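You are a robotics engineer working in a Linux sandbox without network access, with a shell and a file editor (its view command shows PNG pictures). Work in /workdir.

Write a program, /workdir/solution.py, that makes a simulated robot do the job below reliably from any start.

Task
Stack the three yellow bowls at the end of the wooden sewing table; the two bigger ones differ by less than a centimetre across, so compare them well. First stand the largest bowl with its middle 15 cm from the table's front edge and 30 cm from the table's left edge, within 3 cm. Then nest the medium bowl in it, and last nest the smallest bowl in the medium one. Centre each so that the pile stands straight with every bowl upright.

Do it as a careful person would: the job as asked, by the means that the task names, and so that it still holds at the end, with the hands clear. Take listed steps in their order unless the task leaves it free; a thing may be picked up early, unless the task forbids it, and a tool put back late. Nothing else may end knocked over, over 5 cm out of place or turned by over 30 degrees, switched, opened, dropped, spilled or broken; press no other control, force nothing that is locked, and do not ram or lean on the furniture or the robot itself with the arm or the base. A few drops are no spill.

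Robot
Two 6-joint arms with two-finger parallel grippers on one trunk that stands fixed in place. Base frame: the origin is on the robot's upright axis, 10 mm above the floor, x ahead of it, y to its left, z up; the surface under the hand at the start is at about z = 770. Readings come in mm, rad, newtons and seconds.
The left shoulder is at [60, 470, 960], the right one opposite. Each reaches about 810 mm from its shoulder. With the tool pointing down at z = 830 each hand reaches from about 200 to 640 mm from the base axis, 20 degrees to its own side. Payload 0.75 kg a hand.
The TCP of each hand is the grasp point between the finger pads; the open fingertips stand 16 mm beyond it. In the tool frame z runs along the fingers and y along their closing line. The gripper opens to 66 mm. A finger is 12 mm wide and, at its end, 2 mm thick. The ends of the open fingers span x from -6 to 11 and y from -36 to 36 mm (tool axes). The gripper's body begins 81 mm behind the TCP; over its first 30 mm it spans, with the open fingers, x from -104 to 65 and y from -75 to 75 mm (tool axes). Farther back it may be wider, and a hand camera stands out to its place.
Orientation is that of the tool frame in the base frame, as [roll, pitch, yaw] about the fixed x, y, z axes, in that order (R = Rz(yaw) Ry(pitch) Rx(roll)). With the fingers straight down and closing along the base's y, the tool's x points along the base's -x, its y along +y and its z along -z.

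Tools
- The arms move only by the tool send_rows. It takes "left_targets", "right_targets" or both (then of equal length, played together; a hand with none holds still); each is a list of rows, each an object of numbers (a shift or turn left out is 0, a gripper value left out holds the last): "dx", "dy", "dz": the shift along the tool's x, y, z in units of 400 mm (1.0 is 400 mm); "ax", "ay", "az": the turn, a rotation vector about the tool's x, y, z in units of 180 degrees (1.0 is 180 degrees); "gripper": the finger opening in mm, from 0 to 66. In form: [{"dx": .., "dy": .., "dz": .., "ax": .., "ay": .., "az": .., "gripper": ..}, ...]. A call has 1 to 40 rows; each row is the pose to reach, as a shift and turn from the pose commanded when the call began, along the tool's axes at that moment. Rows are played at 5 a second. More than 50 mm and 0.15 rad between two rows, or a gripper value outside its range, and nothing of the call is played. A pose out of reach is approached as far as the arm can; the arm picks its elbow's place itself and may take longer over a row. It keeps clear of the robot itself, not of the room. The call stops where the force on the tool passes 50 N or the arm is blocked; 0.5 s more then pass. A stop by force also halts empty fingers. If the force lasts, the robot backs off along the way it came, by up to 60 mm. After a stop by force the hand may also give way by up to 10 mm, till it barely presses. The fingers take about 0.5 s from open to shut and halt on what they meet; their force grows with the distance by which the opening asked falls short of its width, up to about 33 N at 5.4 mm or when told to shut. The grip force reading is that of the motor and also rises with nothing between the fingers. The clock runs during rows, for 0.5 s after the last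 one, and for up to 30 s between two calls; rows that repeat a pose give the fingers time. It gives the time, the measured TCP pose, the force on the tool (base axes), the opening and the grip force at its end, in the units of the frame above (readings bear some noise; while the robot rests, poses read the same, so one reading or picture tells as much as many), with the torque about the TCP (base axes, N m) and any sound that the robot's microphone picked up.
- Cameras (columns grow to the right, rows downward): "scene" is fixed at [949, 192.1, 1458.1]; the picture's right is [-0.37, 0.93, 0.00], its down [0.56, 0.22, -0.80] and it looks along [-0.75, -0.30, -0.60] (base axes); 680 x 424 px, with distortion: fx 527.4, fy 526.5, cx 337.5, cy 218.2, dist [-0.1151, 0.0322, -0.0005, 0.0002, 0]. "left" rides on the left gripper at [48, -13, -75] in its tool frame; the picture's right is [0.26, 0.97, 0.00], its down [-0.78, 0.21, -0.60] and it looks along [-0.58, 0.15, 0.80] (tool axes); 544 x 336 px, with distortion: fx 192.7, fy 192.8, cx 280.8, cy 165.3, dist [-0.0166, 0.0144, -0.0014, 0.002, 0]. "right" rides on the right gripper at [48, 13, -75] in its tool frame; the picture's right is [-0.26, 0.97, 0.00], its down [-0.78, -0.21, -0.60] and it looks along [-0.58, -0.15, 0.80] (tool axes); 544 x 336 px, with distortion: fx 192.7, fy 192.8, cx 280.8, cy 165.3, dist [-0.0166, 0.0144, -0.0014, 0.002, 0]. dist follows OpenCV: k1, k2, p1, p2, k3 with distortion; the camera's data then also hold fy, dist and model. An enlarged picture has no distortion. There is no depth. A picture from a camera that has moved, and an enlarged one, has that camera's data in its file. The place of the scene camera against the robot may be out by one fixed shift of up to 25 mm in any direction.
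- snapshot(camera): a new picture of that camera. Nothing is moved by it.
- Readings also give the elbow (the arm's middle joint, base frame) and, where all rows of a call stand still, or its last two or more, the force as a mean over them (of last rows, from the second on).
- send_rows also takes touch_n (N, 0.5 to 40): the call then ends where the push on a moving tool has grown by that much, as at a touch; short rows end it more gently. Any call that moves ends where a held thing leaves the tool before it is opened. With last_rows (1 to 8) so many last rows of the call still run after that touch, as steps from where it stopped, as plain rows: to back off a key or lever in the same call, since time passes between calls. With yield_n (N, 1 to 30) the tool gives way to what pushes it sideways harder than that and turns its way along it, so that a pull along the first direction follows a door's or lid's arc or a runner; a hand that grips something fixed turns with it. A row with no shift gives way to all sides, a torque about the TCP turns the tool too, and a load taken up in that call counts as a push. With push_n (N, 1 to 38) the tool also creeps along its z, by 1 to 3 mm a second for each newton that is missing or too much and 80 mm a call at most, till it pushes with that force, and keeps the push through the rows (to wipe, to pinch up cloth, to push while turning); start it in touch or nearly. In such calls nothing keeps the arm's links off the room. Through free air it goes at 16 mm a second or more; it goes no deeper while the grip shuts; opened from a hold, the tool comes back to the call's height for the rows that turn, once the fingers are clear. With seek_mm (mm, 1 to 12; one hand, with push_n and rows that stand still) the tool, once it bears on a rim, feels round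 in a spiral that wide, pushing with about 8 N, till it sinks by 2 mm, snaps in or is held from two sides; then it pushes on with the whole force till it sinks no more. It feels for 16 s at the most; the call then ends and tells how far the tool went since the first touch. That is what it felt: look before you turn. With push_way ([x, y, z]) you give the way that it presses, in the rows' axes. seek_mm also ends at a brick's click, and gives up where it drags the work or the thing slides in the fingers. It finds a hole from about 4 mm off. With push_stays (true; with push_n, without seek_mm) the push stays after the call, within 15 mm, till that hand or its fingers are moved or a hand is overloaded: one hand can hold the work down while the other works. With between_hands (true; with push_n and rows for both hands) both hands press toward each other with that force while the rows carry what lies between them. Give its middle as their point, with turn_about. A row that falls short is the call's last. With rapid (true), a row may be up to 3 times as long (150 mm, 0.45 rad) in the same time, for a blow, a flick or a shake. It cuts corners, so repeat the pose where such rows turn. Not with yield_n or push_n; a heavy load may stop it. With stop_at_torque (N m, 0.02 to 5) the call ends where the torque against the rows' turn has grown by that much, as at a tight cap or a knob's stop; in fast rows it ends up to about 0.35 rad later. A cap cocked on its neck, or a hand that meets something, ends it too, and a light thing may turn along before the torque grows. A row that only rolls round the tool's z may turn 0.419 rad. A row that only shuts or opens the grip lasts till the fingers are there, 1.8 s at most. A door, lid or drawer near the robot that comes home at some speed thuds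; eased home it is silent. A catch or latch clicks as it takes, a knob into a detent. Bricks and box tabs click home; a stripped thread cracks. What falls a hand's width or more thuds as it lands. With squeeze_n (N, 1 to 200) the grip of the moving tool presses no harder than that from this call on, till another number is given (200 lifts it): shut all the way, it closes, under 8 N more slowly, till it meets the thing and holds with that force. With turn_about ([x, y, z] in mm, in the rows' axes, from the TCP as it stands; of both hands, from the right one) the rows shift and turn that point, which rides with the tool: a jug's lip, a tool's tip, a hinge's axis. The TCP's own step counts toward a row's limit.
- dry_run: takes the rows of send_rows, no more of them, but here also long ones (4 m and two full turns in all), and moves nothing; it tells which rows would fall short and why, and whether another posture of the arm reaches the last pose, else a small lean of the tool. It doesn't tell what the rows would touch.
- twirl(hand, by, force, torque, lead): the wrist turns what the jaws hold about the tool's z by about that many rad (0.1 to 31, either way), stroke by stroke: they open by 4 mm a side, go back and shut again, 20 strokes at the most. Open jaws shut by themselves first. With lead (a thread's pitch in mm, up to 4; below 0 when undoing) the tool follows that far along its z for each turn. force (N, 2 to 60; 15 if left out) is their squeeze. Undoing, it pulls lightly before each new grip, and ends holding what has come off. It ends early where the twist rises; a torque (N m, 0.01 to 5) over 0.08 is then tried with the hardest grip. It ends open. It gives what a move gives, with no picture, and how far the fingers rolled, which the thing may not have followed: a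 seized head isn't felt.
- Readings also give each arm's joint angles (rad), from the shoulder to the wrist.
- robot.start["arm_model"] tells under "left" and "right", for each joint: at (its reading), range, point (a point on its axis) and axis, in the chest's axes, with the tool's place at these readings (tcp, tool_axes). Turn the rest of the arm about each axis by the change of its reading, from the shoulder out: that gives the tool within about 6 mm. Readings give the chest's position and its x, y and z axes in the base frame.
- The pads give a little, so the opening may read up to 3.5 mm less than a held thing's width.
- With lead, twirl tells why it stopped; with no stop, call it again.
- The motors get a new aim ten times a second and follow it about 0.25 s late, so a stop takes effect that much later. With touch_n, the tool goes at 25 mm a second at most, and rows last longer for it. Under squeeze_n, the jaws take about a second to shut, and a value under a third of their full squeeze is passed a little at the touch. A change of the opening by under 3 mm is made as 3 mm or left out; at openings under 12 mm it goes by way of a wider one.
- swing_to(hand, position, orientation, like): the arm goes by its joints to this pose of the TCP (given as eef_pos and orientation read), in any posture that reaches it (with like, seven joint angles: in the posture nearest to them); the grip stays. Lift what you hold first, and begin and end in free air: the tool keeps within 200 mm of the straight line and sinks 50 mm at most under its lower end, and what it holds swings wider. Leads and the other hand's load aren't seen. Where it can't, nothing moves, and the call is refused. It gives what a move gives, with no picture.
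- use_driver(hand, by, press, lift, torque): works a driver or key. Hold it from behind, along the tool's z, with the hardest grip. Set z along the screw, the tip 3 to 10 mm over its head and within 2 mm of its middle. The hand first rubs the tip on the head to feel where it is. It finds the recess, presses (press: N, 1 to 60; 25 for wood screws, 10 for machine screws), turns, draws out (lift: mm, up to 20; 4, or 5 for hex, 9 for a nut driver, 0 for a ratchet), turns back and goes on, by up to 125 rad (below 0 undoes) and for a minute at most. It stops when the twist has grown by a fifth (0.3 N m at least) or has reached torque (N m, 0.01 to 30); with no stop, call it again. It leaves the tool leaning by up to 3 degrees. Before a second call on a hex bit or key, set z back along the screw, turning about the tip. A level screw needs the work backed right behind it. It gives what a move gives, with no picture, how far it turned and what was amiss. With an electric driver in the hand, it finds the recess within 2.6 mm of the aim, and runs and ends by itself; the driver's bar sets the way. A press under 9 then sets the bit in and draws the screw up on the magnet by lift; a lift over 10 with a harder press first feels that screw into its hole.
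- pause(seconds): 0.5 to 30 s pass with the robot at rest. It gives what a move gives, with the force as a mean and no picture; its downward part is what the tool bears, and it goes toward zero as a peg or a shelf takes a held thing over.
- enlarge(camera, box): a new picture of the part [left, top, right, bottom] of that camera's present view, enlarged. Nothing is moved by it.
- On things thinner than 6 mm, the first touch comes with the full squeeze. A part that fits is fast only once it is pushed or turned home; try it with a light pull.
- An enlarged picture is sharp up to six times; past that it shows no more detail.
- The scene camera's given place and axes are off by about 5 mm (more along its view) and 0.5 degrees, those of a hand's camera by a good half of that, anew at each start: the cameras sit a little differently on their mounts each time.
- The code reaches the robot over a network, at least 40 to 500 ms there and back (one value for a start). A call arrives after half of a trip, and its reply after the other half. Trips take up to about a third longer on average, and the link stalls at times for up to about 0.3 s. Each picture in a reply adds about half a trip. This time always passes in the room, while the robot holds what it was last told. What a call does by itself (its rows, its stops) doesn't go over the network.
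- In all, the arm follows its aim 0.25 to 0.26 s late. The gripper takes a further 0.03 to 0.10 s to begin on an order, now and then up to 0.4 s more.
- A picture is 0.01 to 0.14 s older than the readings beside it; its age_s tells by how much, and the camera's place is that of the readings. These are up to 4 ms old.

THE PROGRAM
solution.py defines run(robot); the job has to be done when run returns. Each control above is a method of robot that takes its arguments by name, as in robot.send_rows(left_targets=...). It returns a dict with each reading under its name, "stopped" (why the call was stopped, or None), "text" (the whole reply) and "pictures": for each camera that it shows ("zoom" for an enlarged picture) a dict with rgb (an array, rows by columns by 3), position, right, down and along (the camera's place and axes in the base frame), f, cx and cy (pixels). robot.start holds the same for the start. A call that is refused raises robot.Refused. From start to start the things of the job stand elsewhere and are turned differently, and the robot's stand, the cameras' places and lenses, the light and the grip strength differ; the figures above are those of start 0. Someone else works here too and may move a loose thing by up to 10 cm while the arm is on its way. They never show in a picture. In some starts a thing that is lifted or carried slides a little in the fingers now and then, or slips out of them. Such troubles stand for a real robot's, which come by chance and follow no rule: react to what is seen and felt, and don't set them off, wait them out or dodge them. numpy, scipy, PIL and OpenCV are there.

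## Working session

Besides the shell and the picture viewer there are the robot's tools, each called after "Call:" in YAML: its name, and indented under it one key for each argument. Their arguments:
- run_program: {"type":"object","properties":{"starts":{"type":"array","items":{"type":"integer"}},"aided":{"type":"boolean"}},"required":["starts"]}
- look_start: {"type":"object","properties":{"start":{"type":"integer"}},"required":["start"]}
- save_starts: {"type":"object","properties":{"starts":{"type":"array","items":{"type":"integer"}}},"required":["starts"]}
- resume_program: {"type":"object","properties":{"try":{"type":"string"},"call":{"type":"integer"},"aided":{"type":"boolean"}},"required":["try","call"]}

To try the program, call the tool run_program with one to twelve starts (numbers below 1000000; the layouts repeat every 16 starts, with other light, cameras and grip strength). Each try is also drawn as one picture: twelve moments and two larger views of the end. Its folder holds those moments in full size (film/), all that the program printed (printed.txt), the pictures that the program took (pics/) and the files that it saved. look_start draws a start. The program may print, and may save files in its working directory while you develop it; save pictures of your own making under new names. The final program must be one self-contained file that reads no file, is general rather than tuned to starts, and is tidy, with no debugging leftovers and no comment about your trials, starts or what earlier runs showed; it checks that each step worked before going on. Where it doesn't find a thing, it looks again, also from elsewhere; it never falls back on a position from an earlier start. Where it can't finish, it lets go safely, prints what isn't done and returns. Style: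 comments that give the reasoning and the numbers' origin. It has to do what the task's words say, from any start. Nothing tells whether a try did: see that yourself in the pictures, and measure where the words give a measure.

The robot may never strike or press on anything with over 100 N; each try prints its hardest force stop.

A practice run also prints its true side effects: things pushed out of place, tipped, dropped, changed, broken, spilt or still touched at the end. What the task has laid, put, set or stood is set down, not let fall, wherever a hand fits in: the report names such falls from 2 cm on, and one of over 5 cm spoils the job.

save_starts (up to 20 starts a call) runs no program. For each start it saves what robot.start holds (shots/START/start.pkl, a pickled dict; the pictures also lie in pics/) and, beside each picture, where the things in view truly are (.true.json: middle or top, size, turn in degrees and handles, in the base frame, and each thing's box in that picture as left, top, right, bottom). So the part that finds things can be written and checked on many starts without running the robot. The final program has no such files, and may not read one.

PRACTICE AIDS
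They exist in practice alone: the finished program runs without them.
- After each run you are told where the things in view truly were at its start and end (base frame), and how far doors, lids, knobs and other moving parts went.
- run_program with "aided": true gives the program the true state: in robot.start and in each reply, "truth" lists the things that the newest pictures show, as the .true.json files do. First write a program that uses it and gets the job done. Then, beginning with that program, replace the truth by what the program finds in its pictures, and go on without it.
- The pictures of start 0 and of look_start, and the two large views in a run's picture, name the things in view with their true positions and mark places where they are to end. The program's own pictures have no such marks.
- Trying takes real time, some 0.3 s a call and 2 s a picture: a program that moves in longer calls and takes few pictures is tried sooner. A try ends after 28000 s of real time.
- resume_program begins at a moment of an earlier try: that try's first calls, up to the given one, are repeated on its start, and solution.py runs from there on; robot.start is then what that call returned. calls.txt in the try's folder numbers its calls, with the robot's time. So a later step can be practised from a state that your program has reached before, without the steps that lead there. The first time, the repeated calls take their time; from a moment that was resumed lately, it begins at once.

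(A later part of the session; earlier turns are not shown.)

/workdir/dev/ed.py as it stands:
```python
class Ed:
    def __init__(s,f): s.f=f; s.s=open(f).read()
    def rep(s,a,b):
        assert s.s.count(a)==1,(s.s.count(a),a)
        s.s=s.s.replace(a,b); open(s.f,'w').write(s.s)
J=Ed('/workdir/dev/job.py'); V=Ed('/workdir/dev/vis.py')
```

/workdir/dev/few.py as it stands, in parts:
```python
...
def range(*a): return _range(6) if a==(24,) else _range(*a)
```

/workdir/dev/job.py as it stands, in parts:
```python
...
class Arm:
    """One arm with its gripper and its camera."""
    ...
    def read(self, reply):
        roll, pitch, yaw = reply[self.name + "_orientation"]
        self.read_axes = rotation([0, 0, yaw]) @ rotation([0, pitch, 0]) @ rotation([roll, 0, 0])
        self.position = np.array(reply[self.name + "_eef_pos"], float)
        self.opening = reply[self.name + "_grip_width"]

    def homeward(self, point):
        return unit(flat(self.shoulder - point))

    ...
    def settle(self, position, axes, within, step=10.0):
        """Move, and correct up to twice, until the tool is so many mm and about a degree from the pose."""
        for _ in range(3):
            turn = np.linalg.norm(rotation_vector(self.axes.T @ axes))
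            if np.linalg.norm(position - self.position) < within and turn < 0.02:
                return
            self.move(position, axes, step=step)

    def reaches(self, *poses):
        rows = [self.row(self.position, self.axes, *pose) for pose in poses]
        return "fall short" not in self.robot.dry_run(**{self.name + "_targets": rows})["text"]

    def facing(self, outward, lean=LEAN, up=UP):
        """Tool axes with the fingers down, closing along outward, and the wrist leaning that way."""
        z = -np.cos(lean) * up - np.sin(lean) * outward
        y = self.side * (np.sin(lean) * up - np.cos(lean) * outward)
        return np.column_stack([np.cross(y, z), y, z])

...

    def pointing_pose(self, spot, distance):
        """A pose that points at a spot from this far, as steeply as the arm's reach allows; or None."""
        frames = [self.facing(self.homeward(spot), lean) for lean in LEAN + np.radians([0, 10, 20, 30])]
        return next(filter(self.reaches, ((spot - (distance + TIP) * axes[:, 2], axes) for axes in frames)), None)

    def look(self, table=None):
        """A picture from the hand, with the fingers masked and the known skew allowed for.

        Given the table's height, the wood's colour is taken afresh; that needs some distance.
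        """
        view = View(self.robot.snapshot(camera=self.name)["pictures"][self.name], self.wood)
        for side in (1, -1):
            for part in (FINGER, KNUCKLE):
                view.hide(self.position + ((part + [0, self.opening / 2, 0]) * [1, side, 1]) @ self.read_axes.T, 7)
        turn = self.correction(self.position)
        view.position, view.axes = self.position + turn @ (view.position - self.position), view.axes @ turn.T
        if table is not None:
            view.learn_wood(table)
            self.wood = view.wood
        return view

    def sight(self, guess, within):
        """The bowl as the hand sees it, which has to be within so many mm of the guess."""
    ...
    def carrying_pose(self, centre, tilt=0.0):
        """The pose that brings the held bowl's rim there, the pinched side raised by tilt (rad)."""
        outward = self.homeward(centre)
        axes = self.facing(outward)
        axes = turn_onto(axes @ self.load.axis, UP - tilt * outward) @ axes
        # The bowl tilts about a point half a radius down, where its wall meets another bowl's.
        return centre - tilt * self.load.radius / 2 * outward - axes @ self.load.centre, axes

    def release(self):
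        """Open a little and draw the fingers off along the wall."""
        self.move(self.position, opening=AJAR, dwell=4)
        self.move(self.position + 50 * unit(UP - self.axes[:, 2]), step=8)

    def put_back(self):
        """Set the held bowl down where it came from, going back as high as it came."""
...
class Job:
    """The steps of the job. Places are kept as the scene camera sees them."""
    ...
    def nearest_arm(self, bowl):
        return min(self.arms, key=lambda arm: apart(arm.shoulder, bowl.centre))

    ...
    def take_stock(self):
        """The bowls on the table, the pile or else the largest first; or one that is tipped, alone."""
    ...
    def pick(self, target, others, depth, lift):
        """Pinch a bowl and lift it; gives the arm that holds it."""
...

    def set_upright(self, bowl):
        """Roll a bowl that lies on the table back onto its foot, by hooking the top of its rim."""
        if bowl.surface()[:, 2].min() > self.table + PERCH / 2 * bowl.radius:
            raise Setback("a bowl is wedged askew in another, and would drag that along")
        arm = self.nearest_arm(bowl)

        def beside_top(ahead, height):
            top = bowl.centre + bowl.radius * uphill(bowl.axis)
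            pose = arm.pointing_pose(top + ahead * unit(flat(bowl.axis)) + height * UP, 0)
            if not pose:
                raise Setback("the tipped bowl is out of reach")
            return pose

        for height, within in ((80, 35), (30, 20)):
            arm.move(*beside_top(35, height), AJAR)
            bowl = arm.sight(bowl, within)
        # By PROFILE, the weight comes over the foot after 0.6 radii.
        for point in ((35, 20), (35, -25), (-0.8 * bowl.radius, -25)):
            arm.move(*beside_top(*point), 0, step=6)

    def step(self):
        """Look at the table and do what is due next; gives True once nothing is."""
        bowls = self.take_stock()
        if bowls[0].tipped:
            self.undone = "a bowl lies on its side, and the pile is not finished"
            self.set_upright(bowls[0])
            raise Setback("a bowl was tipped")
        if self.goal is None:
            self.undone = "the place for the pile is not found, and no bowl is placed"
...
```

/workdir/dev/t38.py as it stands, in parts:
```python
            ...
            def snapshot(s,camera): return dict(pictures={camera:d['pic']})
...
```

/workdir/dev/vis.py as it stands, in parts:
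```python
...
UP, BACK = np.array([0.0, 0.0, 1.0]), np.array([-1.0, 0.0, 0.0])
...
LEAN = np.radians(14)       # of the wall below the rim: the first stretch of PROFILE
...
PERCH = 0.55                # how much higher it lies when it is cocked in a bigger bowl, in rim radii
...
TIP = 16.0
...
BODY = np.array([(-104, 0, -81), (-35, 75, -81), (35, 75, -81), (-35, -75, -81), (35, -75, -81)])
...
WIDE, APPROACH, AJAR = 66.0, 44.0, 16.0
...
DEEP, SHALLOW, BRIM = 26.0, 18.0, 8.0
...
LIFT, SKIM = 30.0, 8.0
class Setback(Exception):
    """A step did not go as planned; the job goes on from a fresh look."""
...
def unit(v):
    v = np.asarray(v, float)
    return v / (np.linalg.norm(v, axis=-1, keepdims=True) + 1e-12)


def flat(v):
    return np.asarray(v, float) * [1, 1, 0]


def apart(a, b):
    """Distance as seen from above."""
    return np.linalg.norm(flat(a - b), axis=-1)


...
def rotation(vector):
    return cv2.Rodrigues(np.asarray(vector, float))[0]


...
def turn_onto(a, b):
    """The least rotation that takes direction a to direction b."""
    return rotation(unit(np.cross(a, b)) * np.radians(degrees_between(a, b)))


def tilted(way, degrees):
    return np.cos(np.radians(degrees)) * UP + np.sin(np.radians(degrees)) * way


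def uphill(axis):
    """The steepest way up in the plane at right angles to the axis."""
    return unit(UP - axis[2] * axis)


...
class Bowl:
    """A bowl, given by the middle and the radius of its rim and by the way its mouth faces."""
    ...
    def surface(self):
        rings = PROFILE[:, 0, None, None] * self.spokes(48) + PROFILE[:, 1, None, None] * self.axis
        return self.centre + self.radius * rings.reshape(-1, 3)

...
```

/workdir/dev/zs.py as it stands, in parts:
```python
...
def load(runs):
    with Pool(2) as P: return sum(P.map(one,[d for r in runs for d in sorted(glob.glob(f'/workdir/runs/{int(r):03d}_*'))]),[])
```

Call:
run_program:
  starts: [600,601,602,603,604,605,606,607,608,609,610,611]

```text
start 600: the program ran to its end; ended at 143 s after 103 calls; force stops 0; side effects: none; picture: runs/052_start600/film.png
truly, at the start (base frame, mm): large bowl middle [512.0, -182.0, 821.0], turned 84.0 degrees; medium bowl middle [476.0, 222.0, 819.0], turned -68.0 degrees; small bowl middle [365.0, -146.0, 809.0], turned 84.0 degrees
truly, at the end (base frame, mm): large bowl middle [449.0, 5.0, 821.0], turned 98.0 degrees; medium bowl middle [449.0, 5.0, 828.0], turned -82.0 degrees; small bowl middle [453.0, 8.0, 824.0], turned 68.0 degrees; quilt square middle [553.0, -798.0, 776.0], its own corners [[618.0, -884.0, 777.0], [638.0, -737.0, 776.0], [492.0, -714.0, 776.0], [472.0, -860.0, 776.0]], 100% lying open; tracing sheet middle [600.0, -584.0, 775.0], its own corners [[682.0, -663.0, 775.0], [696.0, -524.0, 775.0], [518.0, -505.0, 775.0], [503.0, -644.0, 776.0]], 100% lying open
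truly, parts that move: hand crank machine crank turns from 0 (shut) to 360 (open) degrees: 0 at the start, 0 to 0 on the way, 0 at the end; hand crank machine bobbin drawer slides from 0 (shut) to 55 (open) mm: 0 at the start, 0 to 0 on the way, 0 at the end; light pad key slides from 0 (shut) to 3 (open) mm: -0 at the start, -0 to -0 on the way, -0 at the end; hand crank machine needle bar slides from 0 (shut) to 24 (open) mm: 0 at the start, 0 to 0 on the way, 0 at the end; zippers drawer slides from 0 (shut) to 328 (open) mm: 0 at the start, 0 to 0 on the way, 0 at the end; hand crank machine foot lever turns from 0 (shut) to 50 (open) degrees: 0 at the start, 0 to 0 on the way, 0 at the end; hand crank machine presser foot slides from 0 (shut) to 13 (open) mm: 0 at the start, 0 to 0 on the way, 0 at the end
Done: the three bowls stand nested at their place.

start 601: the program ran to its end; ended at 132 s after 103 calls; force stops 0; side effects: none; picture: runs/052_start601/film.png
truly, at the start (base frame, mm): large bowl middle [463.0, -224.0, 833.0], turned 84.0 degrees; sewing table top top [395.0, -1131.0, 788.0], turned -96.0 degrees; medium bowl middle [418.0, 176.0, 831.0], turned 27.0 degrees; small bowl middle [307.0, -180.0, 822.0], turned -178.0 degrees; marking chalk middle [552.0, -244.0, 792.0], turned -137.0 degrees; coat button middle [565.0, -305.0, 790.0], turned 107.0 degrees; pattern weight middle [560.0, -345.0, 807.0], turned 84.0 degrees; hem piece middle [589.0, -44.0, 789.0], its own corners [[664.0, -126.0, 789.0], [683.0, 10.0, 789.0], [518.0, 35.0, 789.0], [499.0, -101.0, 790.0]], 100% lying open; pattern weight middle [574.0, -407.0, 807.0], turned 84.0 degrees
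truly, at the end (base frame, mm): large bowl middle [391.0, -25.0, 833.0], turned 108.0 degrees; sewing table top top [395.0, -1131.0, 788.0], turned -96.0 degrees; medium bowl middle [391.0, -25.0, 840.0], turned 5.0 degrees; small bowl middle [391.0, -24.0, 836.0], turned 160.0 degrees; pattern weight middle [547.0, -464.0, 807.0], turned 84.0 degrees; pattern weight middle [574.0, -407.0, 807.0], turned 84.0 degrees; pattern weight middle [560.0, -345.0, 807.0], turned 84.0 degrees; coat button middle [565.0, -305.0, 790.0], turned 107.0 degrees; tracing sheet middle [550.0, -625.0, 789.0], its own corners [[632.0, -705.0, 788.0], [647.0, -565.0, 788.0], [468.0, -546.0, 788.0], [453.0, -685.0, 789.0]], 100% lying open; marking chalk middle [552.0, -244.0, 792.0], turned -137.0 degrees
truly, parts that move: hand crank machine crank turns from 0 (shut) to 360 (open) degrees: 0 at the start, 0 to 0 on the way, 0 at the end; presser feet drawer slides from 0 (shut) to 328 (open) mm: 27.4 at the start, 27.4 to 27.4 on the way, 27.4 at the end; hand crank machine bobbin drawer slides from 0 (shut) to 55 (open) mm: 0 at the start, 0 to 0 on the way, 0 at the end; hand crank machine foot lever turns from 0 (shut) to 50 (open) degrees: 0 at the start, 0 to 0 on the way, 0 at the end; hand crank machine presser foot slides from 0 (shut) to 13 (open) mm: 0 at the start, 0 to 0 on the way, 0 at the end
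Done: the three bowls stand nested at their place.

start 602: the program ran to its end; ended at 370 s after 257 calls; force stops 0; side effects: bowl tipped; picture: runs/052_start602/film.png
truly, at the start (base frame, mm): large bowl middle [508.0, -205.0, 825.0], turned 89.0 degrees; sewing table top top [528.0, -1115.0, 780.0], turned -91.0 degrees; medium bowl middle [411.0, 189.0, 823.0], turned -120.0 degrees; small bowl middle [346.0, -181.0, 813.0], turned 70.0 degrees; marking chalk middle [599.0, -217.0, 784.0], turned 49.0 degrees; coat button middle [617.0, -275.0, 783.0], turned 113.0 degrees; pattern weight middle [617.0, -316.0, 799.0], turned 89.0 degrees; hem piece middle [616.0, -14.0, 781.0], its own corners [[699.0, -88.0, 781.0], [704.0, 49.0, 781.0], [537.0, 58.0, 781.0], [532.0, -79.0, 782.0]], 100% lying open
truly, at the end (base frame, mm): large bowl middle [435.0, -16.0, 825.0], turned 114.0 degrees; sewing table top top [528.0, -1115.0, 780.0], turned -91.0 degrees; medium bowl middle [435.0, -16.0, 831.0], turned -113.0 degrees; small bowl middle [386.0, -491.0, 821.0], turned 72.0 degrees; pattern weight middle [615.0, -436.0, 799.0], turned 89.0 degrees; pattern weight middle [617.0, -316.0, 799.0], turned 89.0 degrees; pattern weight middle [636.0, -376.0, 799.0], turned 89.0 degrees; coat button middle [617.0, -275.0, 783.0], turned 113.0 degrees; tracing sheet middle [634.0, -596.0, 781.0], its own corners [[723.0, -667.0, 780.0], [724.0, -527.0, 780.0], [544.0, -525.0, 780.0], [543.0, -665.0, 781.0]], 100% lying open; marking chalk middle [599.0, -217.0, 784.0], turned 49.0 degrees
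truly, parts that move: hand crank machine crank turns from 0 (shut) to 360 (open) degrees: 0 at the start, 0 to 0 on the way, 0 at the end; hand crank machine bobbin drawer slides from 0 (shut) to 55 (open) mm: 0 at the start, 0 to 0 on the way, 0 at the end; light pad key slides from 0 (shut) to 3 (open) mm: -0 at the start, -0 to -0 on the way, -0 at the end; zippers drawer slides from 0 (shut) to 328 (open) mm: 53.9 at the start, 53.9 to 53.9 on the way, 53.9 at the end; hand crank machine needle bar slides from 0 (shut) to 24 (open) mm: 0 at the start, 0 to 0 on the way, 0 at the end; hand crank machine foot lever turns from 0 (shut) to 50 (open) degrees: 0 at the start, 0 to 0 on the way, 0 at the end; hand crank machine presser foot slides from 0 (shut) to 13 (open) mm: 0 at the start, 0 to 0 on the way, 0 at the end
Setback: the bowl is not in the fingers.
Setback: the bowl is not in the fingers.
Setback: a bowl was tipped.
Setback: a bowl was tipped.
Setback: a bowl was tipped.
Setback: a bowl was tipped.
Setback: a bowl was tipped.
Not done: a bowl lies on its side, and the pile is not finished.

start 603: the program ran to its end; ended at 180 s after 105 calls; force stops 0; side effects: none; picture: runs/052_start603/film.png
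truly, at the start (base frame, mm): large bowl middle [473.0, -244.0, 819.0], turned 86.0 degrees; medium bowl middle [413.0, 121.0, 817.0], turned 169.0 degrees; small bowl middle [310.0, -229.0, 807.0], turned -163.0 degrees; marking chalk middle [563.0, -261.0, 777.0], turned -135.0 degrees; coat button middle [577.0, -322.0, 775.0], turned 109.0 degrees; pattern weight middle [574.0, -362.0, 792.0], turned 86.0 degrees; hem piece middle [594.0, -60.0, 774.0], its own corners [[671.0, -140.0, 774.0], [685.0, -3.0, 774.0], [520.0, 17.0, 774.0], [506.0, -120.0, 775.0]], 100% lying open
truly, at the end (base frame, mm): large bowl middle [411.0, -53.0, 819.0], turned 88.0 degrees; sewing table top top [434.0, -1154.0, 773.0], turned -94.0 degrees; medium bowl middle [411.0, -53.0, 826.0], turned 166.0 degrees; small bowl middle [410.0, -52.0, 822.0], turned 165.0 degrees; pattern weight middle [565.0, -482.0, 792.0], turned 86.0 degrees; pattern weight middle [574.0, -362.0, 792.0], turned 86.0 degrees; pattern weight middle [590.0, -423.0, 792.0], turned 86.0 degrees; coat button middle [577.0, -322.0, 775.0], turned 109.0 degrees; marking chalk middle [563.0, -261.0, 777.0], turned -135.0 degrees; tracing sheet middle [573.0, -643.0, 773.0], its own corners [[657.0, -719.0, 773.0], [668.0, -580.0, 773.0], [489.0, -566.0, 773.0], [478.0, -706.0, 774.0]], 100% lying open
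truly, parts that move: hand crank machine crank turns from 0 (shut) to 360 (open) degrees: 0 at the start, 0 to 0 on the way, 0 at the end; hand crank machine bobbin drawer slides from 0 (shut) to 55 (open) mm: 0 at the start, 0 to 0 on the way, 0 at the end; zippers drawer slides from 0 (shut) to 328 (open) mm: 36.8 at the start, 36.8 to 36.8 on the way, 36.8 at the end; light pad key slides from 0 (shut) to 3 (open) mm: -0 at the start, -0 to -0 on the way, -0 at the end
Done: the three bowls stand nested at their place.

start 604: the program ran to its end; ended at 171 s after 116 calls; force stops 0; side effects: none; picture: runs/052_start604/film.png
truly, at the start (base frame, mm): large bowl middle [445.0, -220.0, 830.0], turned 90.0 degrees; sewing table top top [474.0, -1130.0, 786.0], turned -90.0 degrees; medium bowl middle [351.0, 174.0, 828.0], turned 154.0 degrees; small bowl middle [288.0, -182.0, 819.0], turned 176.0 degrees; marking chalk middle [536.0, -231.0, 790.0], turned -131.0 degrees; hem piece middle [552.0, -28.0, 786.0], its own corners [[635.0, -102.0, 786.0], [639.0, 36.0, 787.0], [472.0, 43.0, 787.0], [468.0, -94.0, 787.0]], 100% lying open; coat button middle [555.0, -289.0, 788.0], turned 113.0 degrees; pattern weight middle [555.0, -330.0, 805.0], turned 90.0 degrees; pattern weight middle [575.0, -390.0, 805.0], turned 90.0 degrees
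truly, at the end (base frame, mm): large bowl middle [362.0, -19.0, 830.0], turned 118.0 degrees; sewing table top top [474.0, -1130.0, 786.0], turned -90.0 degrees; medium bowl middle [362.0, -19.0, 837.0], turned 143.0 degrees; small bowl middle [362.0, -18.0, 833.0], turned 143.0 degrees; pattern weight middle [555.0, -450.0, 805.0], turned 90.0 degrees; pattern weight middle [555.0, -330.0, 805.0], turned 90.0 degrees; pattern weight middle [575.0, -390.0, 805.0], turned 90.0 degrees; coat button middle [555.0, -289.0, 788.0], turned 113.0 degrees; marking chalk middle [536.0, -231.0, 790.0], turned -131.0 degrees; tracing sheet middle [575.0, -610.0, 786.0], its own corners [[664.0, -680.0, 786.0], [665.0, -540.0, 786.0], [485.0, -540.0, 786.0], [484.0, -680.0, 786.0]], 100% lying open
truly, parts that move: hand crank machine crank turns from 0 (shut) to 360 (open) degrees: 0 at the start, 0 to 0 on the way, 0 at the end; hand crank machine bobbin drawer slides from 0 (shut) to 55 (open) mm: 0 at the start, 0 to 0 on the way, 0 at the end
Setback: the bowl is not in the fingers.
Done: the three bowls stand nested at their place.

start 605: the program ran to its end; ended at 302 s after 190 calls; force stops 0; side effects: none; picture: runs/052_start605/film.png
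truly, at the start (base frame, mm): large bowl middle [528.0, -210.0, 829.0], turned 97.0 degrees; medium bowl middle [383.0, 158.0, 827.0], turned -151.0 degrees; small bowl middle [373.0, -262.0, 818.0], turned -167.0 degrees; marking chalk middle [620.0, -210.0, 788.0], turned -124.0 degrees; hem piece middle [612.0, -6.0, 784.0], its own corners [[703.0, -70.0, 785.0], [691.0, 67.0, 785.0], [525.0, 55.0, 785.0], [537.0, -82.0, 786.0]], 100% lying open; coat button middle [645.0, -266.0, 786.0], turned 120.0 degrees; pattern weight middle [650.0, -306.0, 803.0], turned 97.0 degrees
truly, at the end (base frame, mm): large bowl middle [431.0, -29.0, 829.0], turned 109.0 degrees; sewing table top top [662.0, -1110.0, 784.0], turned -83.0 degrees; medium bowl middle [431.0, -29.0, 836.0], turned -146.0 degrees; small bowl middle [433.0, -25.0, 832.0], turned 142.0 degrees; pattern weight middle [664.0, -425.0, 803.0], turned 97.0 degrees; pattern weight middle [650.0, -306.0, 803.0], turned 97.0 degrees; pattern weight middle [677.0, -364.0, 803.0], turned 97.0 degrees
truly, parts that move: hand crank machine crank turns from 0 (shut) to 360 (open) degrees: 0 at the start, 0 to 0 on the way, 0 at the end; hand crank machine bobbin drawer slides from 0 (shut) to 55 (open) mm: 0 at the start, 0 to 0 on the way, 0 at the end; hand crank machine presser foot slides from 0 (shut) to 13 (open) mm: 0 at the start, 0 to 0 on the way, 0 at the end; hand crank machine feed dog slides from -3 (shut) to 3 (open) mm: 0 at the start, 0 to 0 on the way, 0 at the end
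Setback: the bowl has slid toward the fingertips.
Setback: the bowl is not where it was seen last.
Setback: the bowl is not in the fingers.
Setback: the bowl has slid toward the fingertips.
Done: the three bowls stand nested at their place.

start 606: the program ran to its end; ended at 197 s after 114 calls; force stops 0; side effects: none; picture: runs/052_start606/film.png
truly, at the start (base frame, mm): large bowl middle [488.0, -178.0, 831.0], turned 93.0 degrees; medium bowl middle [376.0, 204.0, 829.0], turned -152.0 degrees; small bowl middle [321.0, -161.0, 820.0], turned 71.0 degrees; hem piece middle [584.0, 20.0, 787.0], its own corners [[672.0, -49.0, 787.0], [668.0, 88.0, 788.0], [501.0, 86.0, 788.0], [505.0, -51.0, 788.0]], 100% lying open
truly, at the end (base frame, mm): large bowl middle [400.0, 3.0, 831.0], turned 115.0 degrees; medium bowl middle [400.0, 3.0, 838.0], turned -167.0 degrees; small bowl middle [399.0, 7.0, 834.0], turned 69.0 degrees
truly, parts that move: hand crank machine crank turns from 0 (shut) to 360 (open) degrees: 0 at the start, 0 to 0 on the way, 0 at the end; hand crank machine bobbin drawer slides from 0 (shut) to 55 (open) mm: 0 at the start, 0 to 0 on the way, 0 at the end; hand crank machine needle bar slides from 0 (shut) to 24 (open) mm: 0 at the start, 0 to 0 on the way, 0 at the end; hand crank machine foot lever turns from 0 (shut) to 50 (open) degrees: 0 at the start, 0 to 0 on the way, 0 at the end; hand crank machine presser foot slides from 0 (shut) to 13 (open) mm: 0 at the start, 0 to 0 on the way, 0 at the end
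Setback: the bowl is not where it was seen last.
Done: the three bowls stand nested at their place.

start 607: the program ran to its end; ended at 170 s after 126 calls; force stops 0; side effects: none; picture: runs/052_start607/film.png
truly, at the start (base frame, mm): large bowl middle [463.0, -238.0, 818.0], turned 91.0 degrees; sewing table top top [506.0, -1148.0, 773.0], turned -89.0 degrees; medium bowl middle [350.0, 137.0, 816.0], turned -151.0 degrees; small bowl middle [313.0, -220.0, 806.0], turned 91.0 degrees; marking chalk middle [554.0, -247.0, 777.0], turned -130.0 degrees; coat button middle [574.0, -304.0, 776.0], turned 114.0 degrees; pattern weight middle [574.0, -347.0, 792.0], turned 91.0 degrees; hem piece middle [567.0, -44.0, 774.0], its own corners [[651.0, -117.0, 774.0], [653.0, 21.0, 774.0], [486.0, 26.0, 774.0], [484.0, -112.0, 775.0]], 100% lying open; pattern weight middle [595.0, -406.0, 792.0], turned 91.0 degrees; pattern weight middle [576.0, -467.0, 792.0], turned 91.0 degrees
truly, at the end (base frame, mm): large bowl middle [376.0, -42.0, 818.0], turned 112.0 degrees; sewing table top top [506.0, -1148.0, 773.0], turned -89.0 degrees; medium bowl middle [375.0, -42.0, 826.0], turned -152.0 degrees; small bowl middle [374.0, -39.0, 822.0], turned 45.0 degrees; pattern weight middle [576.0, -467.0, 792.0], turned 91.0 degrees; pattern weight middle [574.0, -347.0, 792.0], turned 91.0 degrees; pattern weight middle [595.0, -406.0, 792.0], turned 91.0 degrees; coat button middle [574.0, -304.0, 776.0], turned 114.0 degrees; marking chalk middle [554.0, -247.0, 777.0], turned -130.0 degrees; tracing sheet middle [598.0, -626.0, 773.0], its own corners [[689.0, -695.0, 773.0], [687.0, -555.0, 773.0], [507.0, -558.0, 773.0],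 [509.0, -697.0, 774.0]], 100% lying open
truly, parts that move: hand crank machine crank turns from 0 (shut) to 360 (open) degrees: 0 at the start, 0 to 0 on the way, 0 at the end; light pad key slides from 0 (shut) to 3 (open) mm: -0 at the start, -0 to -0 on the way, -0 at the end; hand crank machine bobbin drawer slides from 0 (shut) to 55 (open) mm: 0 at the start, 0 to 0 on the way, 0 at the end
Done: the three bowls stand nested at their place.

start 608: the program ran to its end; ended at 209 s after 136 calls; force stops 0; side effects: none; picture: runs/052_start608/film.png
truly, at the start (base frame, mm): large bowl middle [476.0, -226.0, 816.0], turned 89.0 degrees; sewing table top top [484.0, -1136.0, 770.0], turned -91.0 degrees; medium bowl middle [402.0, 156.0, 814.0], turned -141.0 degrees; small bowl middle [315.0, -245.0, 804.0], turned 105.0 degrees; marking chalk middle [567.0, -238.0, 774.0], turned 48.0 degrees; pattern weight middle [583.0, -338.0, 789.0], turned 89.0 degrees; coat button middle [584.0, -298.0, 772.0], turned 112.0 degrees; pattern weight middle [602.0, -399.0, 789.0], turned 89.0 degrees; pattern weight middle [580.0, -458.0, 789.0], turned 89.0 degrees; hand crank machine crank middle [803.0, -347.0, 977.0], turned to 0.0 degrees (shut 0.0, open 360.0); thread spool middle [807.0, -193.0, 1057.0], turned -179.0 degrees; hem piece middle [587.0, -36.0, 771.0], its own corners [[669.0, -111.0, 771.0], [675.0, 26.0, 771.0], [509.0, 37.0, 771.0], [502.0, -100.0, 772.0]], 100% lying open
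truly, at the end (base frame, mm): large bowl middle [407.0, -31.0, 816.0], turned 84.0 degrees; sewing table top top [484.0, -1136.0, 770.0], turned -91.0 degrees; medium bowl middle [407.0, -31.0, 823.0], turned -147.0 degrees; small bowl middle [405.0, -28.0, 819.0], turned 66.0 degrees; pattern weight middle [580.0, -458.0, 789.0], turned 89.0 degrees; pattern weight middle [583.0, -338.0, 789.0], turned 89.0 degrees; pattern weight middle [602.0, -399.0, 789.0], turned 89.0 degrees; coat button middle [584.0, -298.0, 772.0], turned 112.0 degrees; marking chalk middle [567.0, -238.0, 774.0], turned 48.0 degrees; tracing sheet middle [597.0, -619.0, 770.0], its own corners [[685.0, -691.0, 770.0], [688.0, -551.0, 770.0], [508.0, -546.0, 770.0], [505.0, -686.0, 771.0]], 100% lying open
truly, parts that move: hand crank machine crank turns from 0 (shut) to 360 (open) degrees: 0 at the start, 0 to 0 on the way, 0 at the end; presser feet drawer slides from 0 (shut) to 328 (open) mm: 55.1 at the start, 55.1 to 55.1 on the way, 55.1 at the end; light pad key slides from 0 (shut) to 3 (open) mm: -0 at the start, -0 to -0 on the way, -0 at the end; hand crank machine bobbin drawer slides from 0 (shut) to 55 (open) mm: 0 at the start, 0 to 0 on the way, 0 at the end
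Setback: the bowl has slid toward the fingertips.
Setback: the bowl is not in the fingers.
Done: the three bowls stand nested at their place.

start 609: the program ran to its end; ended at 135 s after 99 calls; force stops 0; side effects: none; picture: runs/052_start609/film.png
truly, at the start (base frame, mm): large bowl middle [504.0, -138.0, 832.0], turned 95.0 degrees; medium bowl middle [383.0, 243.0, 830.0], turned -1.0 degrees; small bowl middle [339.0, -162.0, 821.0], turned 122.0 degrees; marking chalk middle [596.0, -141.0, 792.0], turned -126.0 degrees; coat button middle [620.0, -196.0, 791.0], turned -62.0 degrees; hem piece middle [594.0, 63.0, 789.0], its own corners [[683.0, -4.0, 789.0], [675.0, 134.0, 790.0], [508.0, 127.0, 790.0], [516.0, -11.0, 790.0]], 100% lying open; pattern weight middle [623.0, -238.0, 807.0], turned 95.0 degrees; pattern weight middle [648.0, -296.0, 807.0], turned 95.0 degrees
truly, at the end (base frame, mm): large bowl middle [402.0, 41.0, 832.0], turned 95.0 degrees; sewing table top top [612.0, -1042.0, 788.0], turned -85.0 degrees; medium bowl middle [401.0, 41.0, 839.0], turned -8.0 degrees; small bowl middle [403.0, 44.0, 835.0], turned 67.0 degrees; pattern weight middle [634.0, -358.0, 807.0], turned 95.0 degrees; pattern weight middle [648.0, -296.0, 807.0], turned 95.0 degrees; tracing sheet middle [667.0, -516.0, 789.0], its own corners [[763.0, -578.0, 789.0], [751.0, -438.0, 789.0], [572.0, -454.0, 789.0], [584.0, -593.0, 789.0]], 100% lying open; pattern weight middle [623.0, -238.0, 807.0], turned 95.0 degrees
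truly, parts that move: hand crank machine crank turns from 0 (shut) to 360 (open) degrees: 0 at the start, 0 to 0 on the way, 0 at the end; hand crank machine bobbin drawer slides from 0 (shut) to 55 (open) mm: 0 at the start, 0 to 0 on the way, 0 at the end; zippers drawer slides from 0 (shut) to 328 (open) mm: 57.1 at the start, 57.1 to 57.1 on the way, 57.1 at the end
Done: the three bowls stand nested at their place.

start 610: the program ran to its end; ended at 154 s after 104 calls; force stops 0; side effects: none; picture: runs/052_start610/film.png
truly, at the start (base frame, mm): large bowl middle [448.0, -263.0, 826.0], turned 88.0 degrees; sewing table top top [451.0, -1173.0, 781.0], turned -92.0 degrees; medium bowl middle [358.0, 126.0, 824.0], turned -3.0 degrees; small bowl middle [299.0, -238.0, 815.0], turned 88.0 degrees; marking chalk middle [539.0, -276.0, 785.0], turned -132.0 degrees; coat button middle [556.0, -334.0, 784.0], turned 112.0 degrees; pattern weight middle [555.0, -376.0, 800.0], turned 88.0 degrees; hem piece middle [561.0, -73.0, 782.0], its own corners [[642.0, -150.0, 782.0], [649.0, -12.0, 782.0], [483.0, 0.0, 782.0], [475.0, -138.0, 783.0]], 100% lying open; pattern weight middle [573.0, -437.0, 800.0], turned 88.0 degrees; pattern weight middle [551.0, -496.0, 800.0], turned 88.0 degrees; presser feet drawer middle [416.0, -12.0, 637.0], slid to 33.3 (shut 0.0, open 328.0)
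truly, at the end (base frame, mm): large bowl middle [379.0, -72.0, 826.0], turned 117.0 degrees; sewing table top top [451.0, -1173.0, 781.0], turned -92.0 degrees; medium bowl middle [380.0, -71.0, 833.0], turned -12.0 degrees; small bowl middle [382.0, -68.0, 829.0], turned 64.0 degrees; pattern weight middle [551.0, -496.0, 800.0], turned 88.0 degrees; pattern weight middle [555.0, -376.0, 800.0], turned 88.0 degrees; pattern weight middle [573.0, -437.0, 800.0], turned 88.0 degrees; coat button middle [556.0, -334.0, 784.0], turned 112.0 degrees; marking chalk middle [539.0, -276.0, 785.0], turned -132.0 degrees; tracing sheet middle [567.0, -656.0, 782.0], its own corners [[654.0, -729.0, 781.0], [659.0, -589.0, 781.0], [479.0, -584.0, 781.0], [475.0, -724.0, 782.0]], 100% lying open
truly, parts that move: presser feet drawer slides from 0 (shut) to 328 (open) mm: 33.3 at the start, 33.3 to 33.3 on the way, 33.3 at the end; hand crank machine crank turns from 0 (shut) to 360 (open) degrees: 0 at the start, 0 to 0 on the way, 0 at the end; hand crank machine bobbin drawer slides from 0 (shut) to 55 (open) mm: 0 at the start, 0 to 0 on the way, 0 at the end; light pad key slides from 0 (shut) to 3 (open) mm: -0 at the start, -0 to -0 on the way, -0 at the end; hand crank machine needle bar slides from 0 (shut) to 24 (open) mm: 0 at the start, 0 to 0 on the way, 0 at the end; hand crank machine presser foot slides from 0 (shut) to 13 (open) mm: 0 at the start, 0 to 0 on the way, 0 at the end
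Done: the three bowls stand nested at their place.

start 611: the program ran to its end; ended at 157 s after 108 calls; force stops 0; side effects: none; picture: runs/052_start611/film.png
truly, at the start (base frame, mm): large bowl middle [532.0, -122.0, 818.0], turned 95.0 degrees; sewing table top top [641.0, -1026.0, 774.0], turned -85.0 degrees; medium bowl middle [394.0, 255.0, 816.0], turned 126.0 degrees; small bowl middle [368.0, -194.0, 807.0], turned -148.0 degrees; marking chalk middle [617.0, -121.0, 778.0], turned -126.0 degrees; hem piece middle [621.0, 79.0, 775.0], its own corners [[711.0, 12.0, 775.0], [702.0, 150.0, 776.0], [535.0, 142.0, 775.0], [544.0, 5.0, 776.0]], 100% lying open; coat button middle [647.0, -182.0, 777.0], turned 119.0 degrees; pattern weight middle [651.0, -222.0, 793.0], turned 95.0 degrees
truly, at the end (base frame, mm): large bowl middle [429.0, 66.0, 818.0], turned 93.0 degrees; sewing table top top [641.0, -1026.0, 774.0], turned -85.0 degrees; medium bowl middle [429.0, 66.0, 825.0], turned 118.0 degrees; small bowl middle [430.0, 67.0, 821.0], turned 171.0 degrees; pattern weight middle [661.0, -342.0, 793.0], turned 95.0 degrees
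truly, parts that move: hand crank machine crank turns from 0 (shut) to 360 (open) degrees: 0 at the start, 0 to 0 on the way, 0 at the end; light pad key slides from 0 (shut) to 3 (open) mm: -0 at the start, -0 to -0 on the way, -0 at the end; hand crank machine bobbin drawer slides from 0 (shut) to 55 (open) mm: 0 at the start, 0 to 0 on the way, 0 at the end; hand crank machine needle bar slides from 0 (shut) to 24 (open) mm: 0 at the start, 0 to 0 on the way, 0 at the end; hand crank machine foot lever turns from 0 (shut) to 50 (open) degrees: 0 at the start, 0 to 0 on the way, 0 at the end; hand crank machine feed dog slides from -3 (shut) to 3 (open) mm: 0 at the start, 0 to 0 on the way, 0 at the end; hand crank machine presser foot slides from 0 (shut) to 13 (open) mm: 0 at the start, 0 to 0 on the way, 0 at the end
Done: the three bowls stand nested at their place.
```

View /workdir/runs/052_start602/film.png

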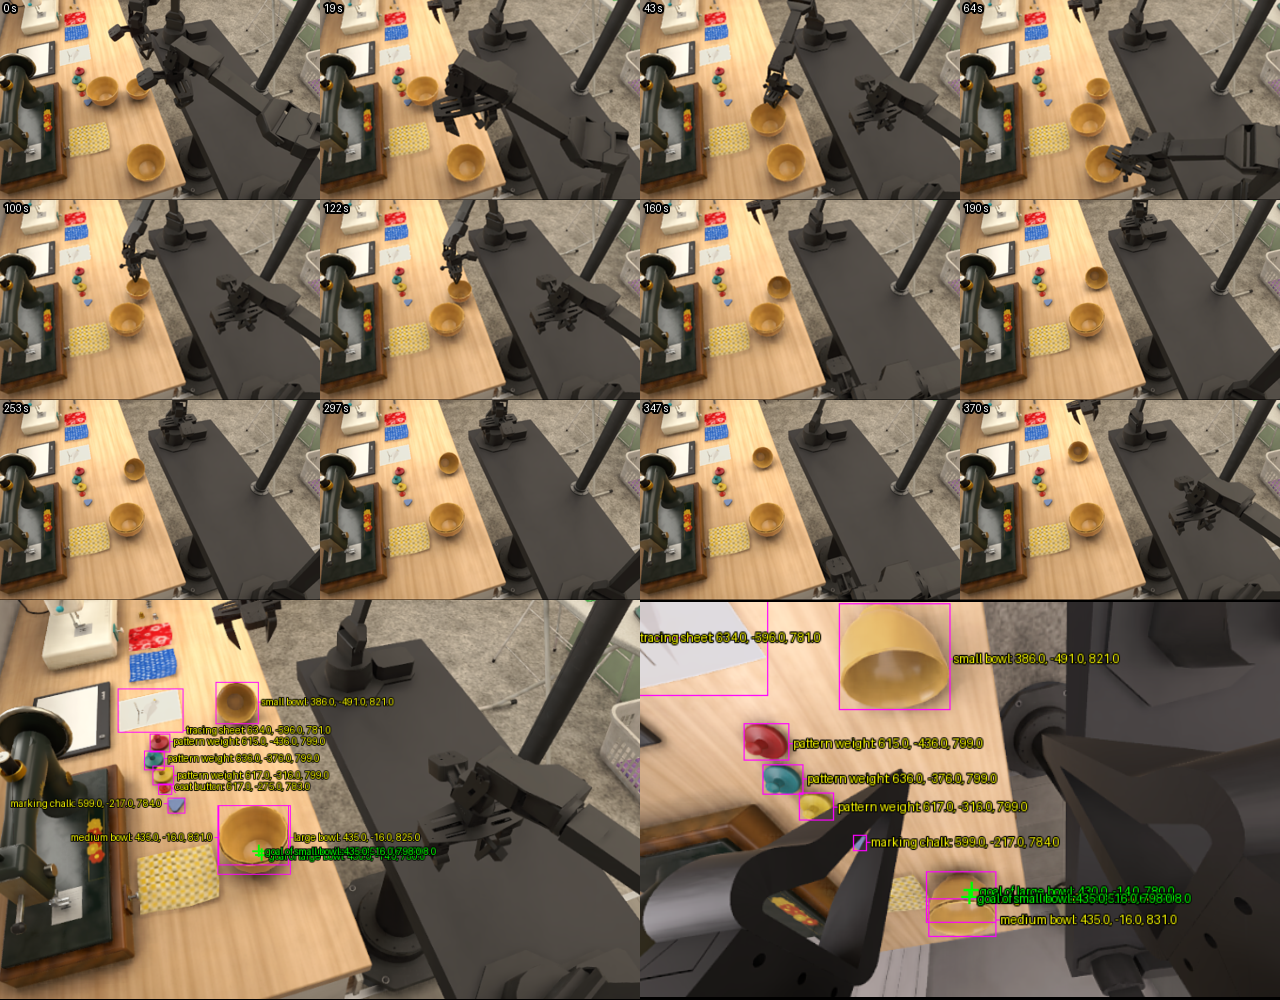

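```bash
cd /workdir/runs/052_start602; ls pics | grep png | sed 's/.png//' | tail -62 | tr '\n' ' '; echo; awk '$1>95{printf "%s:%s ", $1, substr($4,1,2)}' calls.txt
```

```text
092_right 094_right 101_scene 102_zoom 103_zoom 107_right 109_right 111_right 116_right 121_scene 122_zoom 123_zoom 127_scene 128_zoom 131_scene 132_zoom 135_right 140_right 143_right 154_scene 155_zoom 156_zoom 160_scene 161_zoom 162_zoom 165_scene 166_zoom 167_zoom 170_right 175_right 180_right 183_right 194_scene 195_zoom 196_zoom 199_scene 200_zoom 203_scene 204_zoom 207_right 211_right 214_right 225_scene 226_zoom 227_zoom 230_scene 231_zoom 234_scene 235_zoom 238_right 242_right 245_right 256_scene 257_zoom 258_zoom 261_scene 262_zoom 265_scene 266_zoom 269_right 272_right 275_right 
96:se 97:se 98:se 99:sn 100:se 101:se 102:se 103:sn 104:en 105:en 106:se 107:se 108:sn 109:en 110:se 111:se 112:sn 113:en 114:dr 115:se 116:sn 117:se 118:dr 119:se 120:sn 121:dr 122:se 123:sn 124:dr 125:se 126:dr 127:se 128:dr 129:se 130:se 131:se 132:se 133:sn 134:en 135:en 136:se 137:se 138:sn 139:en 140:en 141:se 142:se 143:sn 144:en 145:en 146:dr 147:se 148:sn 149:se 150:dr 151:se 152:sn 153:se 154:dr 155:se 156:sn 157:dr 158:se 159:sn 160:dr 161:se 162:dr 163:se 164:dr 165:se 166:se 167:se 168:se 169:sn 170:en 171:en 172:se 173:se 174:sn 175:en 176:se 177:se 178:sn 179:en 180:dr 181:se 182:sn 183:se 184:dr 185:se 186:sn 187:dr 188:se 189:sn 190:dr 191:se 192:dr 193:se 194:dr 195:se 196:se 197:se 198:se 199:sn 200:en 201:en 202:se 203:se 204:sn 205:en 206:se 207:se 208:sn 209:en 210:dr 211:se 212:sn 213:se 214:dr 215:se 216:sn 217:dr 218:se 219:sn 220:dr 221:se 222:dr 223:se 224:dr 225:se 226:se 227:se 228:se 229:sn 230:en 231:en 232:se 233:se 234:sn 235:en 236:se 237:se 238:sn 239:en 240:dr 241:se 242:sn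 243:dr 244:se 245:sn 246:dr 247:se 248:sn 249:dr 250:se 251:dr 252:se 253:dr 254:se 255:se 256:se 257:se 
```

```bash
cd /workdir/dev; cat few.py; cat > exp1.py <<'P'
def tr(robot,tag=''):
    r=robot.snapshot(camera='scene'); t=[t for t in r['truth'] if t['name']=='small bowl']
    print('S',tag,*[(np.array(t['centre']).astype(int).tolist(),t['tilt']) for t in t])
def _run(robot):
    job=Job(robot); job.scene_shift*=0; b=job.take_stock()[0]; tr(robot,'start'); mv=Arm.move
    def move(s,position,axes=None,opening=None,step=25.,dwell=1):
        if step==6 and apart(position,s.position)>50:
            p0=s.position
            for k in range(1,7): mv(s,p0+(position-p0)*k/6,axes,opening,step); tr(robot,s.position.round())
        else: mv(s,position,axes,opening,step,dwell)
    Arm.move=move; job.set_upright(b)
P
python3 mkrun.py 38:10 exp1.py
```

```text
_range=range
def range(*a): return _range(6) if a==(24,) else _range(*a)
```

Call:
resume_program:
  try: "052_start602"
  call: 102
  aided: true

```text
start 602: the program ran to its end; ended at 179 s after 41 calls; force stops 0; side effects: bowl tipped; bowl is still touched; picture: runs/053_start602/film.png
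truly, at the start (base frame, mm): large bowl middle [508.0, -205.0, 825.0], turned 89.0 degrees; sewing table top top [528.0, -1115.0, 780.0], turned -91.0 degrees; medium bowl middle [411.0, 189.0, 823.0], turned -120.0 degrees; small bowl middle [346.0, -181.0, 813.0], turned 70.0 degrees; marking chalk middle [599.0, -217.0, 784.0], turned 49.0 degrees; coat button middle [617.0, -275.0, 783.0], turned 113.0 degrees; pattern weight middle [617.0, -316.0, 799.0], turned 89.0 degrees; hem piece middle [616.0, -14.0, 781.0], its own corners [[699.0, -88.0, 781.0], [704.0, 49.0, 781.0], [537.0, 58.0, 781.0], [532.0, -79.0, 782.0]], 100% lying open
truly, at the end (base frame, mm): large bowl middle [435.0, -16.0, 825.0], turned 114.0 degrees; sewing table top top [528.0, -1115.0, 780.0], turned -91.0 degrees; medium bowl middle [435.0, -16.0, 831.0], turned -113.0 degrees; small bowl middle [343.0, -273.0, 821.0], turned 83.0 degrees; marking chalk middle [599.0, -217.0, 784.0], turned 49.0 degrees; coat button middle [617.0, -275.0, 783.0], turned 113.0 degrees; pattern weight middle [617.0, -316.0, 799.0], turned 89.0 degrees; pattern weight middle [636.0, -376.0, 799.0], turned 89.0 degrees; pattern weight middle [615.0, -436.0, 799.0], turned 89.0 degrees; hem piece middle [616.0, -14.0, 781.0], its own corners [[699.0, -88.0, 781.0], [704.0, 49.0, 781.0], [537.0, 58.0, 781.0], [532.0, -79.0, 782.0]], 100% lying open; presser feet drawer middle [504.0, 45.0, 636.0], slid to 0.0 (shut 0.0, open 328.0)
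truly, parts that move: hand crank machine crank turns from 0 (shut) to 360 (open) degrees: 0 at the start, 0 to 0 on the way, 0 at the end; presser feet drawer slides from 0 (shut) to 328 (open) mm: 0 at the start, 0 to 0 on the way, 0 at the end; hand crank machine bobbin drawer slides from 0 (shut) to 55 (open) mm: 0 at the start, 0 to 0 on the way, 0 at the end; light pad key slides from 0 (shut) to 3 (open) mm: -0 at the start, -0 to -0 on the way, -0 at the end; zippers drawer slides from 0 (shut) to 328 (open) mm: 53.9 at the start, 53.9 to 53.9 on the way, 53.9 at the end; hand crank machine needle bar slides from 0 (shut) to 24 (open) mm: 0 at the start, 0 to 0 on the way, 0 at the end; hand crank machine foot lever turns from 0 (shut) to 50 (open) degrees: 0 at the start, 0 to 0 on the way, 0 at the end; hand crank machine presser foot slides from 0 (shut) to 13 (open) mm: 0 at the start, 0 to 0 on the way, 0 at the end
S start ([342, -206, 821], 55)
S [ 338. -188.  876.] ([342, -207, 821], 55)
S [ 339. -202.  875.] ([342, -221, 821], 55)
S [ 338. -216.  875.] ([341, -235, 821], 55)
S [ 339. -229.  875.] ([343, -247, 821], 55)
S [ 339. -243.  875.] ([343, -262, 821], 55)
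S [ 339. -255.  875.] ([343, -273, 821], 55)
```

```bash
cd /workdir/dev; cp job.py old/job_v3.py; cp vis.py old/vis_v3.py; python3 - <<'P'
from ed import *
s=open('job.py').read()
a=s.index('    def set_upright'); b=s.index('    def step(self)')
J.rep(s[a:b],'''    def set_upright(self, bowl):
        """Pinch the top of a tipped bowl's rim: the pads turn its wall plumb, which brings it over its foot."""
        if bowl.surface()[:, 2].min() > self.table + PERCH / 2 * bowl.radius:
            raise Setback("a bowl is wedged askew in another, and would drag that along")
        arm = self.nearest_arm(bowl)

        def over_top(height):
            # Down to the fingertips, the wall slants back by about 22 mm; the gap is centred on that.
            mouth = unit(flat(bowl.axis))
            pose = arm.pointing_pose(bowl.centre + bowl.radius * uphill(bowl.axis) - 11 * mouth, height, mouth)
            if not pose:
                raise Setback("the tipped bowl is out of reach")
            return pose

        for height, within in ((80, 35), (30, 20)):
            arm.move(*over_top(height), WIDE)
            bowl = arm.sight(bowl, within)
        arm.settle(*over_top(-SHALLOW), within=4)
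        arm.move(arm.position, opening=0, dwell=4)
        # Turned so, the bowl is less tall and hangs over the table by the difference.
        mouth = unit(flat(bowl.axis))
        tilt = np.degrees(LEAN - np.arcsin(arm.axes[:, 2] @ mouth))
        turned = Bowl(bowl.centre, bowl.radius, tilted(mouth, tilt))
        arm.move(arm.position - (np.ptp(bowl.surface()[:, 2]) - np.ptp(turned.surface()[:, 2])) * UP, step=6)
        arm.release()

''')
a=s.index('    def pointing_pose'); b=s.index('    def look(self')
J.rep(s[a:b],'''    def pointing_pose(self, spot, distance, closing=None):
        """A pose that points at a spot from this far, as steeply as the arm's reach allows; or None.

        The fingers close along the given line. Without one, the hand is held as for a pinch.
        """
        home = self.homeward(spot)
        for lean in np.arange(LEAN if closing is None else 0, np.radians(45), np.radians(10)):
            axes = self.facing(home, lean)
            if closing is not None:
                z = axes[:, 2]
                x = unit(np.cross(closing, z))
                x *= np.copysign(1, x @ home)       # of the two ways, the one that rolls the wrist less
                axes = np.column_stack([x, np.cross(z, x), z])
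            if self.reaches(pose := (spot - (distance + TIP) * axes[:, 2], axes)):
                return pose
        return None

''')
P
cat > exp2.py <<'P'
def tr(robot,tag='',name='small bowl'):
    for cam in ('scene','right','left'):
        r=robot.snapshot(camera=cam); t=[t for t in r['truth'] if t['name']==name]
        if t: break
    return f"{tag} {np.array(t[0]['centre']).astype(int).tolist()} {t[0]['tilt']}" if t else tag+' ?'
def tip(job,bowl,others,deg,spot):
    arm=job.pick(bowl,others,SHALLOW,LIFT); mouth=rotation(np.radians(deg)*UP)@[1,0,0]; ax=tilted(mouth,46); R=bowl.radius
    c=np.array([*spot,job.table+1.15*R])+arm.offset
    arm.move(*arm.carrying_pose(c+40*UP))
    for a in sorted(range(-180,180,15),key=abs):
        axes=arm.facing(rotation(np.radians(a)*UP)@BACK); axes=turn_onto(axes@arm.load.axis,ax)@axes; p=c-axes@arm.load.centre
        if axes[2,2]<-0.64 and (p+BODY@axes.T)[:,2].min()>job.table+15 and arm.reaches((p+40*UP,axes),(p,axes)): break
    arm.move(p+40*UP,axes); arm.move(p+3*UP,axes,step=8); arm.move(arm.position,opening=40,dwell=4); arm.move(arm.position-50*axes[:,2]+30*UP,step=10)
def _run(robot):
    job=Job(robot); job.scene_shift*=0
    for deg,spot in TESTS:
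        try:
            B=job.take_stock()
            if not B[0].tipped:
                tip(job,B[-1],B[:-1],deg,spot); B=job.take_stock()
            a=tr(robot,f'T{deg}')
            if not B[0].tipped: print(a,'not tipped'); continue
            job.set_upright(B[0]); print(a,round(np.degrees(np.arctan2(B[0].axis[1],B[0].axis[0]))),tr(robot,'->'))
        except Setback as e:
            print('Setback',deg,e)
            for arm in job.arms:
                if arm.load: arm.put_back()
P
(cat exp2.py; echo "TESTS=[(90,0),(0,(420,-280)),(180,(450,-280)),(-90,(430,-280)),(45,(430,-280))]") > /tmp/e.py; python3 mkrun.py 38:10 /tmp/e.py
```

```text
(no output)
```

Call:
resume_program:
  try: "052_start602"
  call: 102
  aided: true

```text
start 602: the program ran to its end; ended at 499 s after 248 calls; force stops 0; side effects: none; picture: runs/054_start602/film.png
truly, at the start (base frame, mm): large bowl middle [508.0, -205.0, 825.0], turned 89.0 degrees; sewing table top top [528.0, -1115.0, 780.0], turned -91.0 degrees; medium bowl middle [411.0, 189.0, 823.0], turned -120.0 degrees; small bowl middle [346.0, -181.0, 813.0], turned 70.0 degrees; marking chalk middle [599.0, -217.0, 784.0], turned 49.0 degrees; coat button middle [617.0, -275.0, 783.0], turned 113.0 degrees; pattern weight middle [617.0, -316.0, 799.0], turned 89.0 degrees; hem piece middle [616.0, -14.0, 781.0], its own corners [[699.0, -88.0, 781.0], [704.0, 49.0, 781.0], [537.0, 58.0, 781.0], [532.0, -79.0, 782.0]], 100% lying open
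truly, at the end (base frame, mm): large bowl middle [435.0, -16.0, 825.0], turned 114.0 degrees; sewing table top top [528.0, -1115.0, 780.0], turned -91.0 degrees; medium bowl middle [435.0, -16.0, 831.0], turned -113.0 degrees; small bowl middle [423.0, -233.0, 813.0], turned 170.0 degrees; marking chalk middle [599.0, -217.0, 784.0], turned 49.0 degrees; pattern weight middle [617.0, -316.0, 799.0], turned 89.0 degrees; coat button middle [617.0, -275.0, 783.0], turned 113.0 degrees; pattern weight middle [636.0, -376.0, 799.0], turned 89.0 degrees; pattern weight middle [615.0, -436.0, 799.0], turned 89.0 degrees; hem piece middle [616.0, -14.0, 781.0], its own corners [[699.0, -88.0, 781.0], [704.0, 49.0, 781.0], [537.0, 58.0, 781.0], [532.0, -79.0, 782.0]], 100% lying open; tracing sheet middle [634.0, -596.0, 781.0], its own corners [[723.0, -667.0, 780.0], [724.0, -527.0, 780.0], [544.0, -525.0, 780.0], [543.0, -665.0, 781.0]], 100% lying open; presser feet drawer middle [504.0, 45.0, 636.0], slid to 0.0 (shut 0.0, open 328.0); hand crank machine crank middle [837.0, -322.0, 987.0], turned to 0.0 degrees (shut 0.0, open 360.0)
truly, parts that move: presser feet drawer slides from 0 (shut) to 328 (open) mm: 0 at the start, 0 to 0 on the way, 0 at the end; hand crank machine crank turns from 0 (shut) to 360 (open) degrees: 0 at the start, 0 to 0 on the way, 0 at the end; light pad key slides from 0 (shut) to 3 (open) mm: -0 at the start, -0 to -0 on the way, -0 at the end; hand crank machine bobbin drawer slides from 0 (shut) to 55 (open) mm: 0 at the start, 0 to 0 on the way, 0 at the end
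T90 [342, -206, 821] 55 90 -> [343, -174, 813] 0
T0 [380, -281, 822] 54 -6 -> [421, -282, 813] 0
T180 [446, -272, 822] 54 174 -> [417, -270, 813] 0
T-90 [425, -261, 822] 54 -97 -> [420, -341, 813] 0
T45 [402, -263, 822] 56 51 -> [423, -233, 813] 0
```

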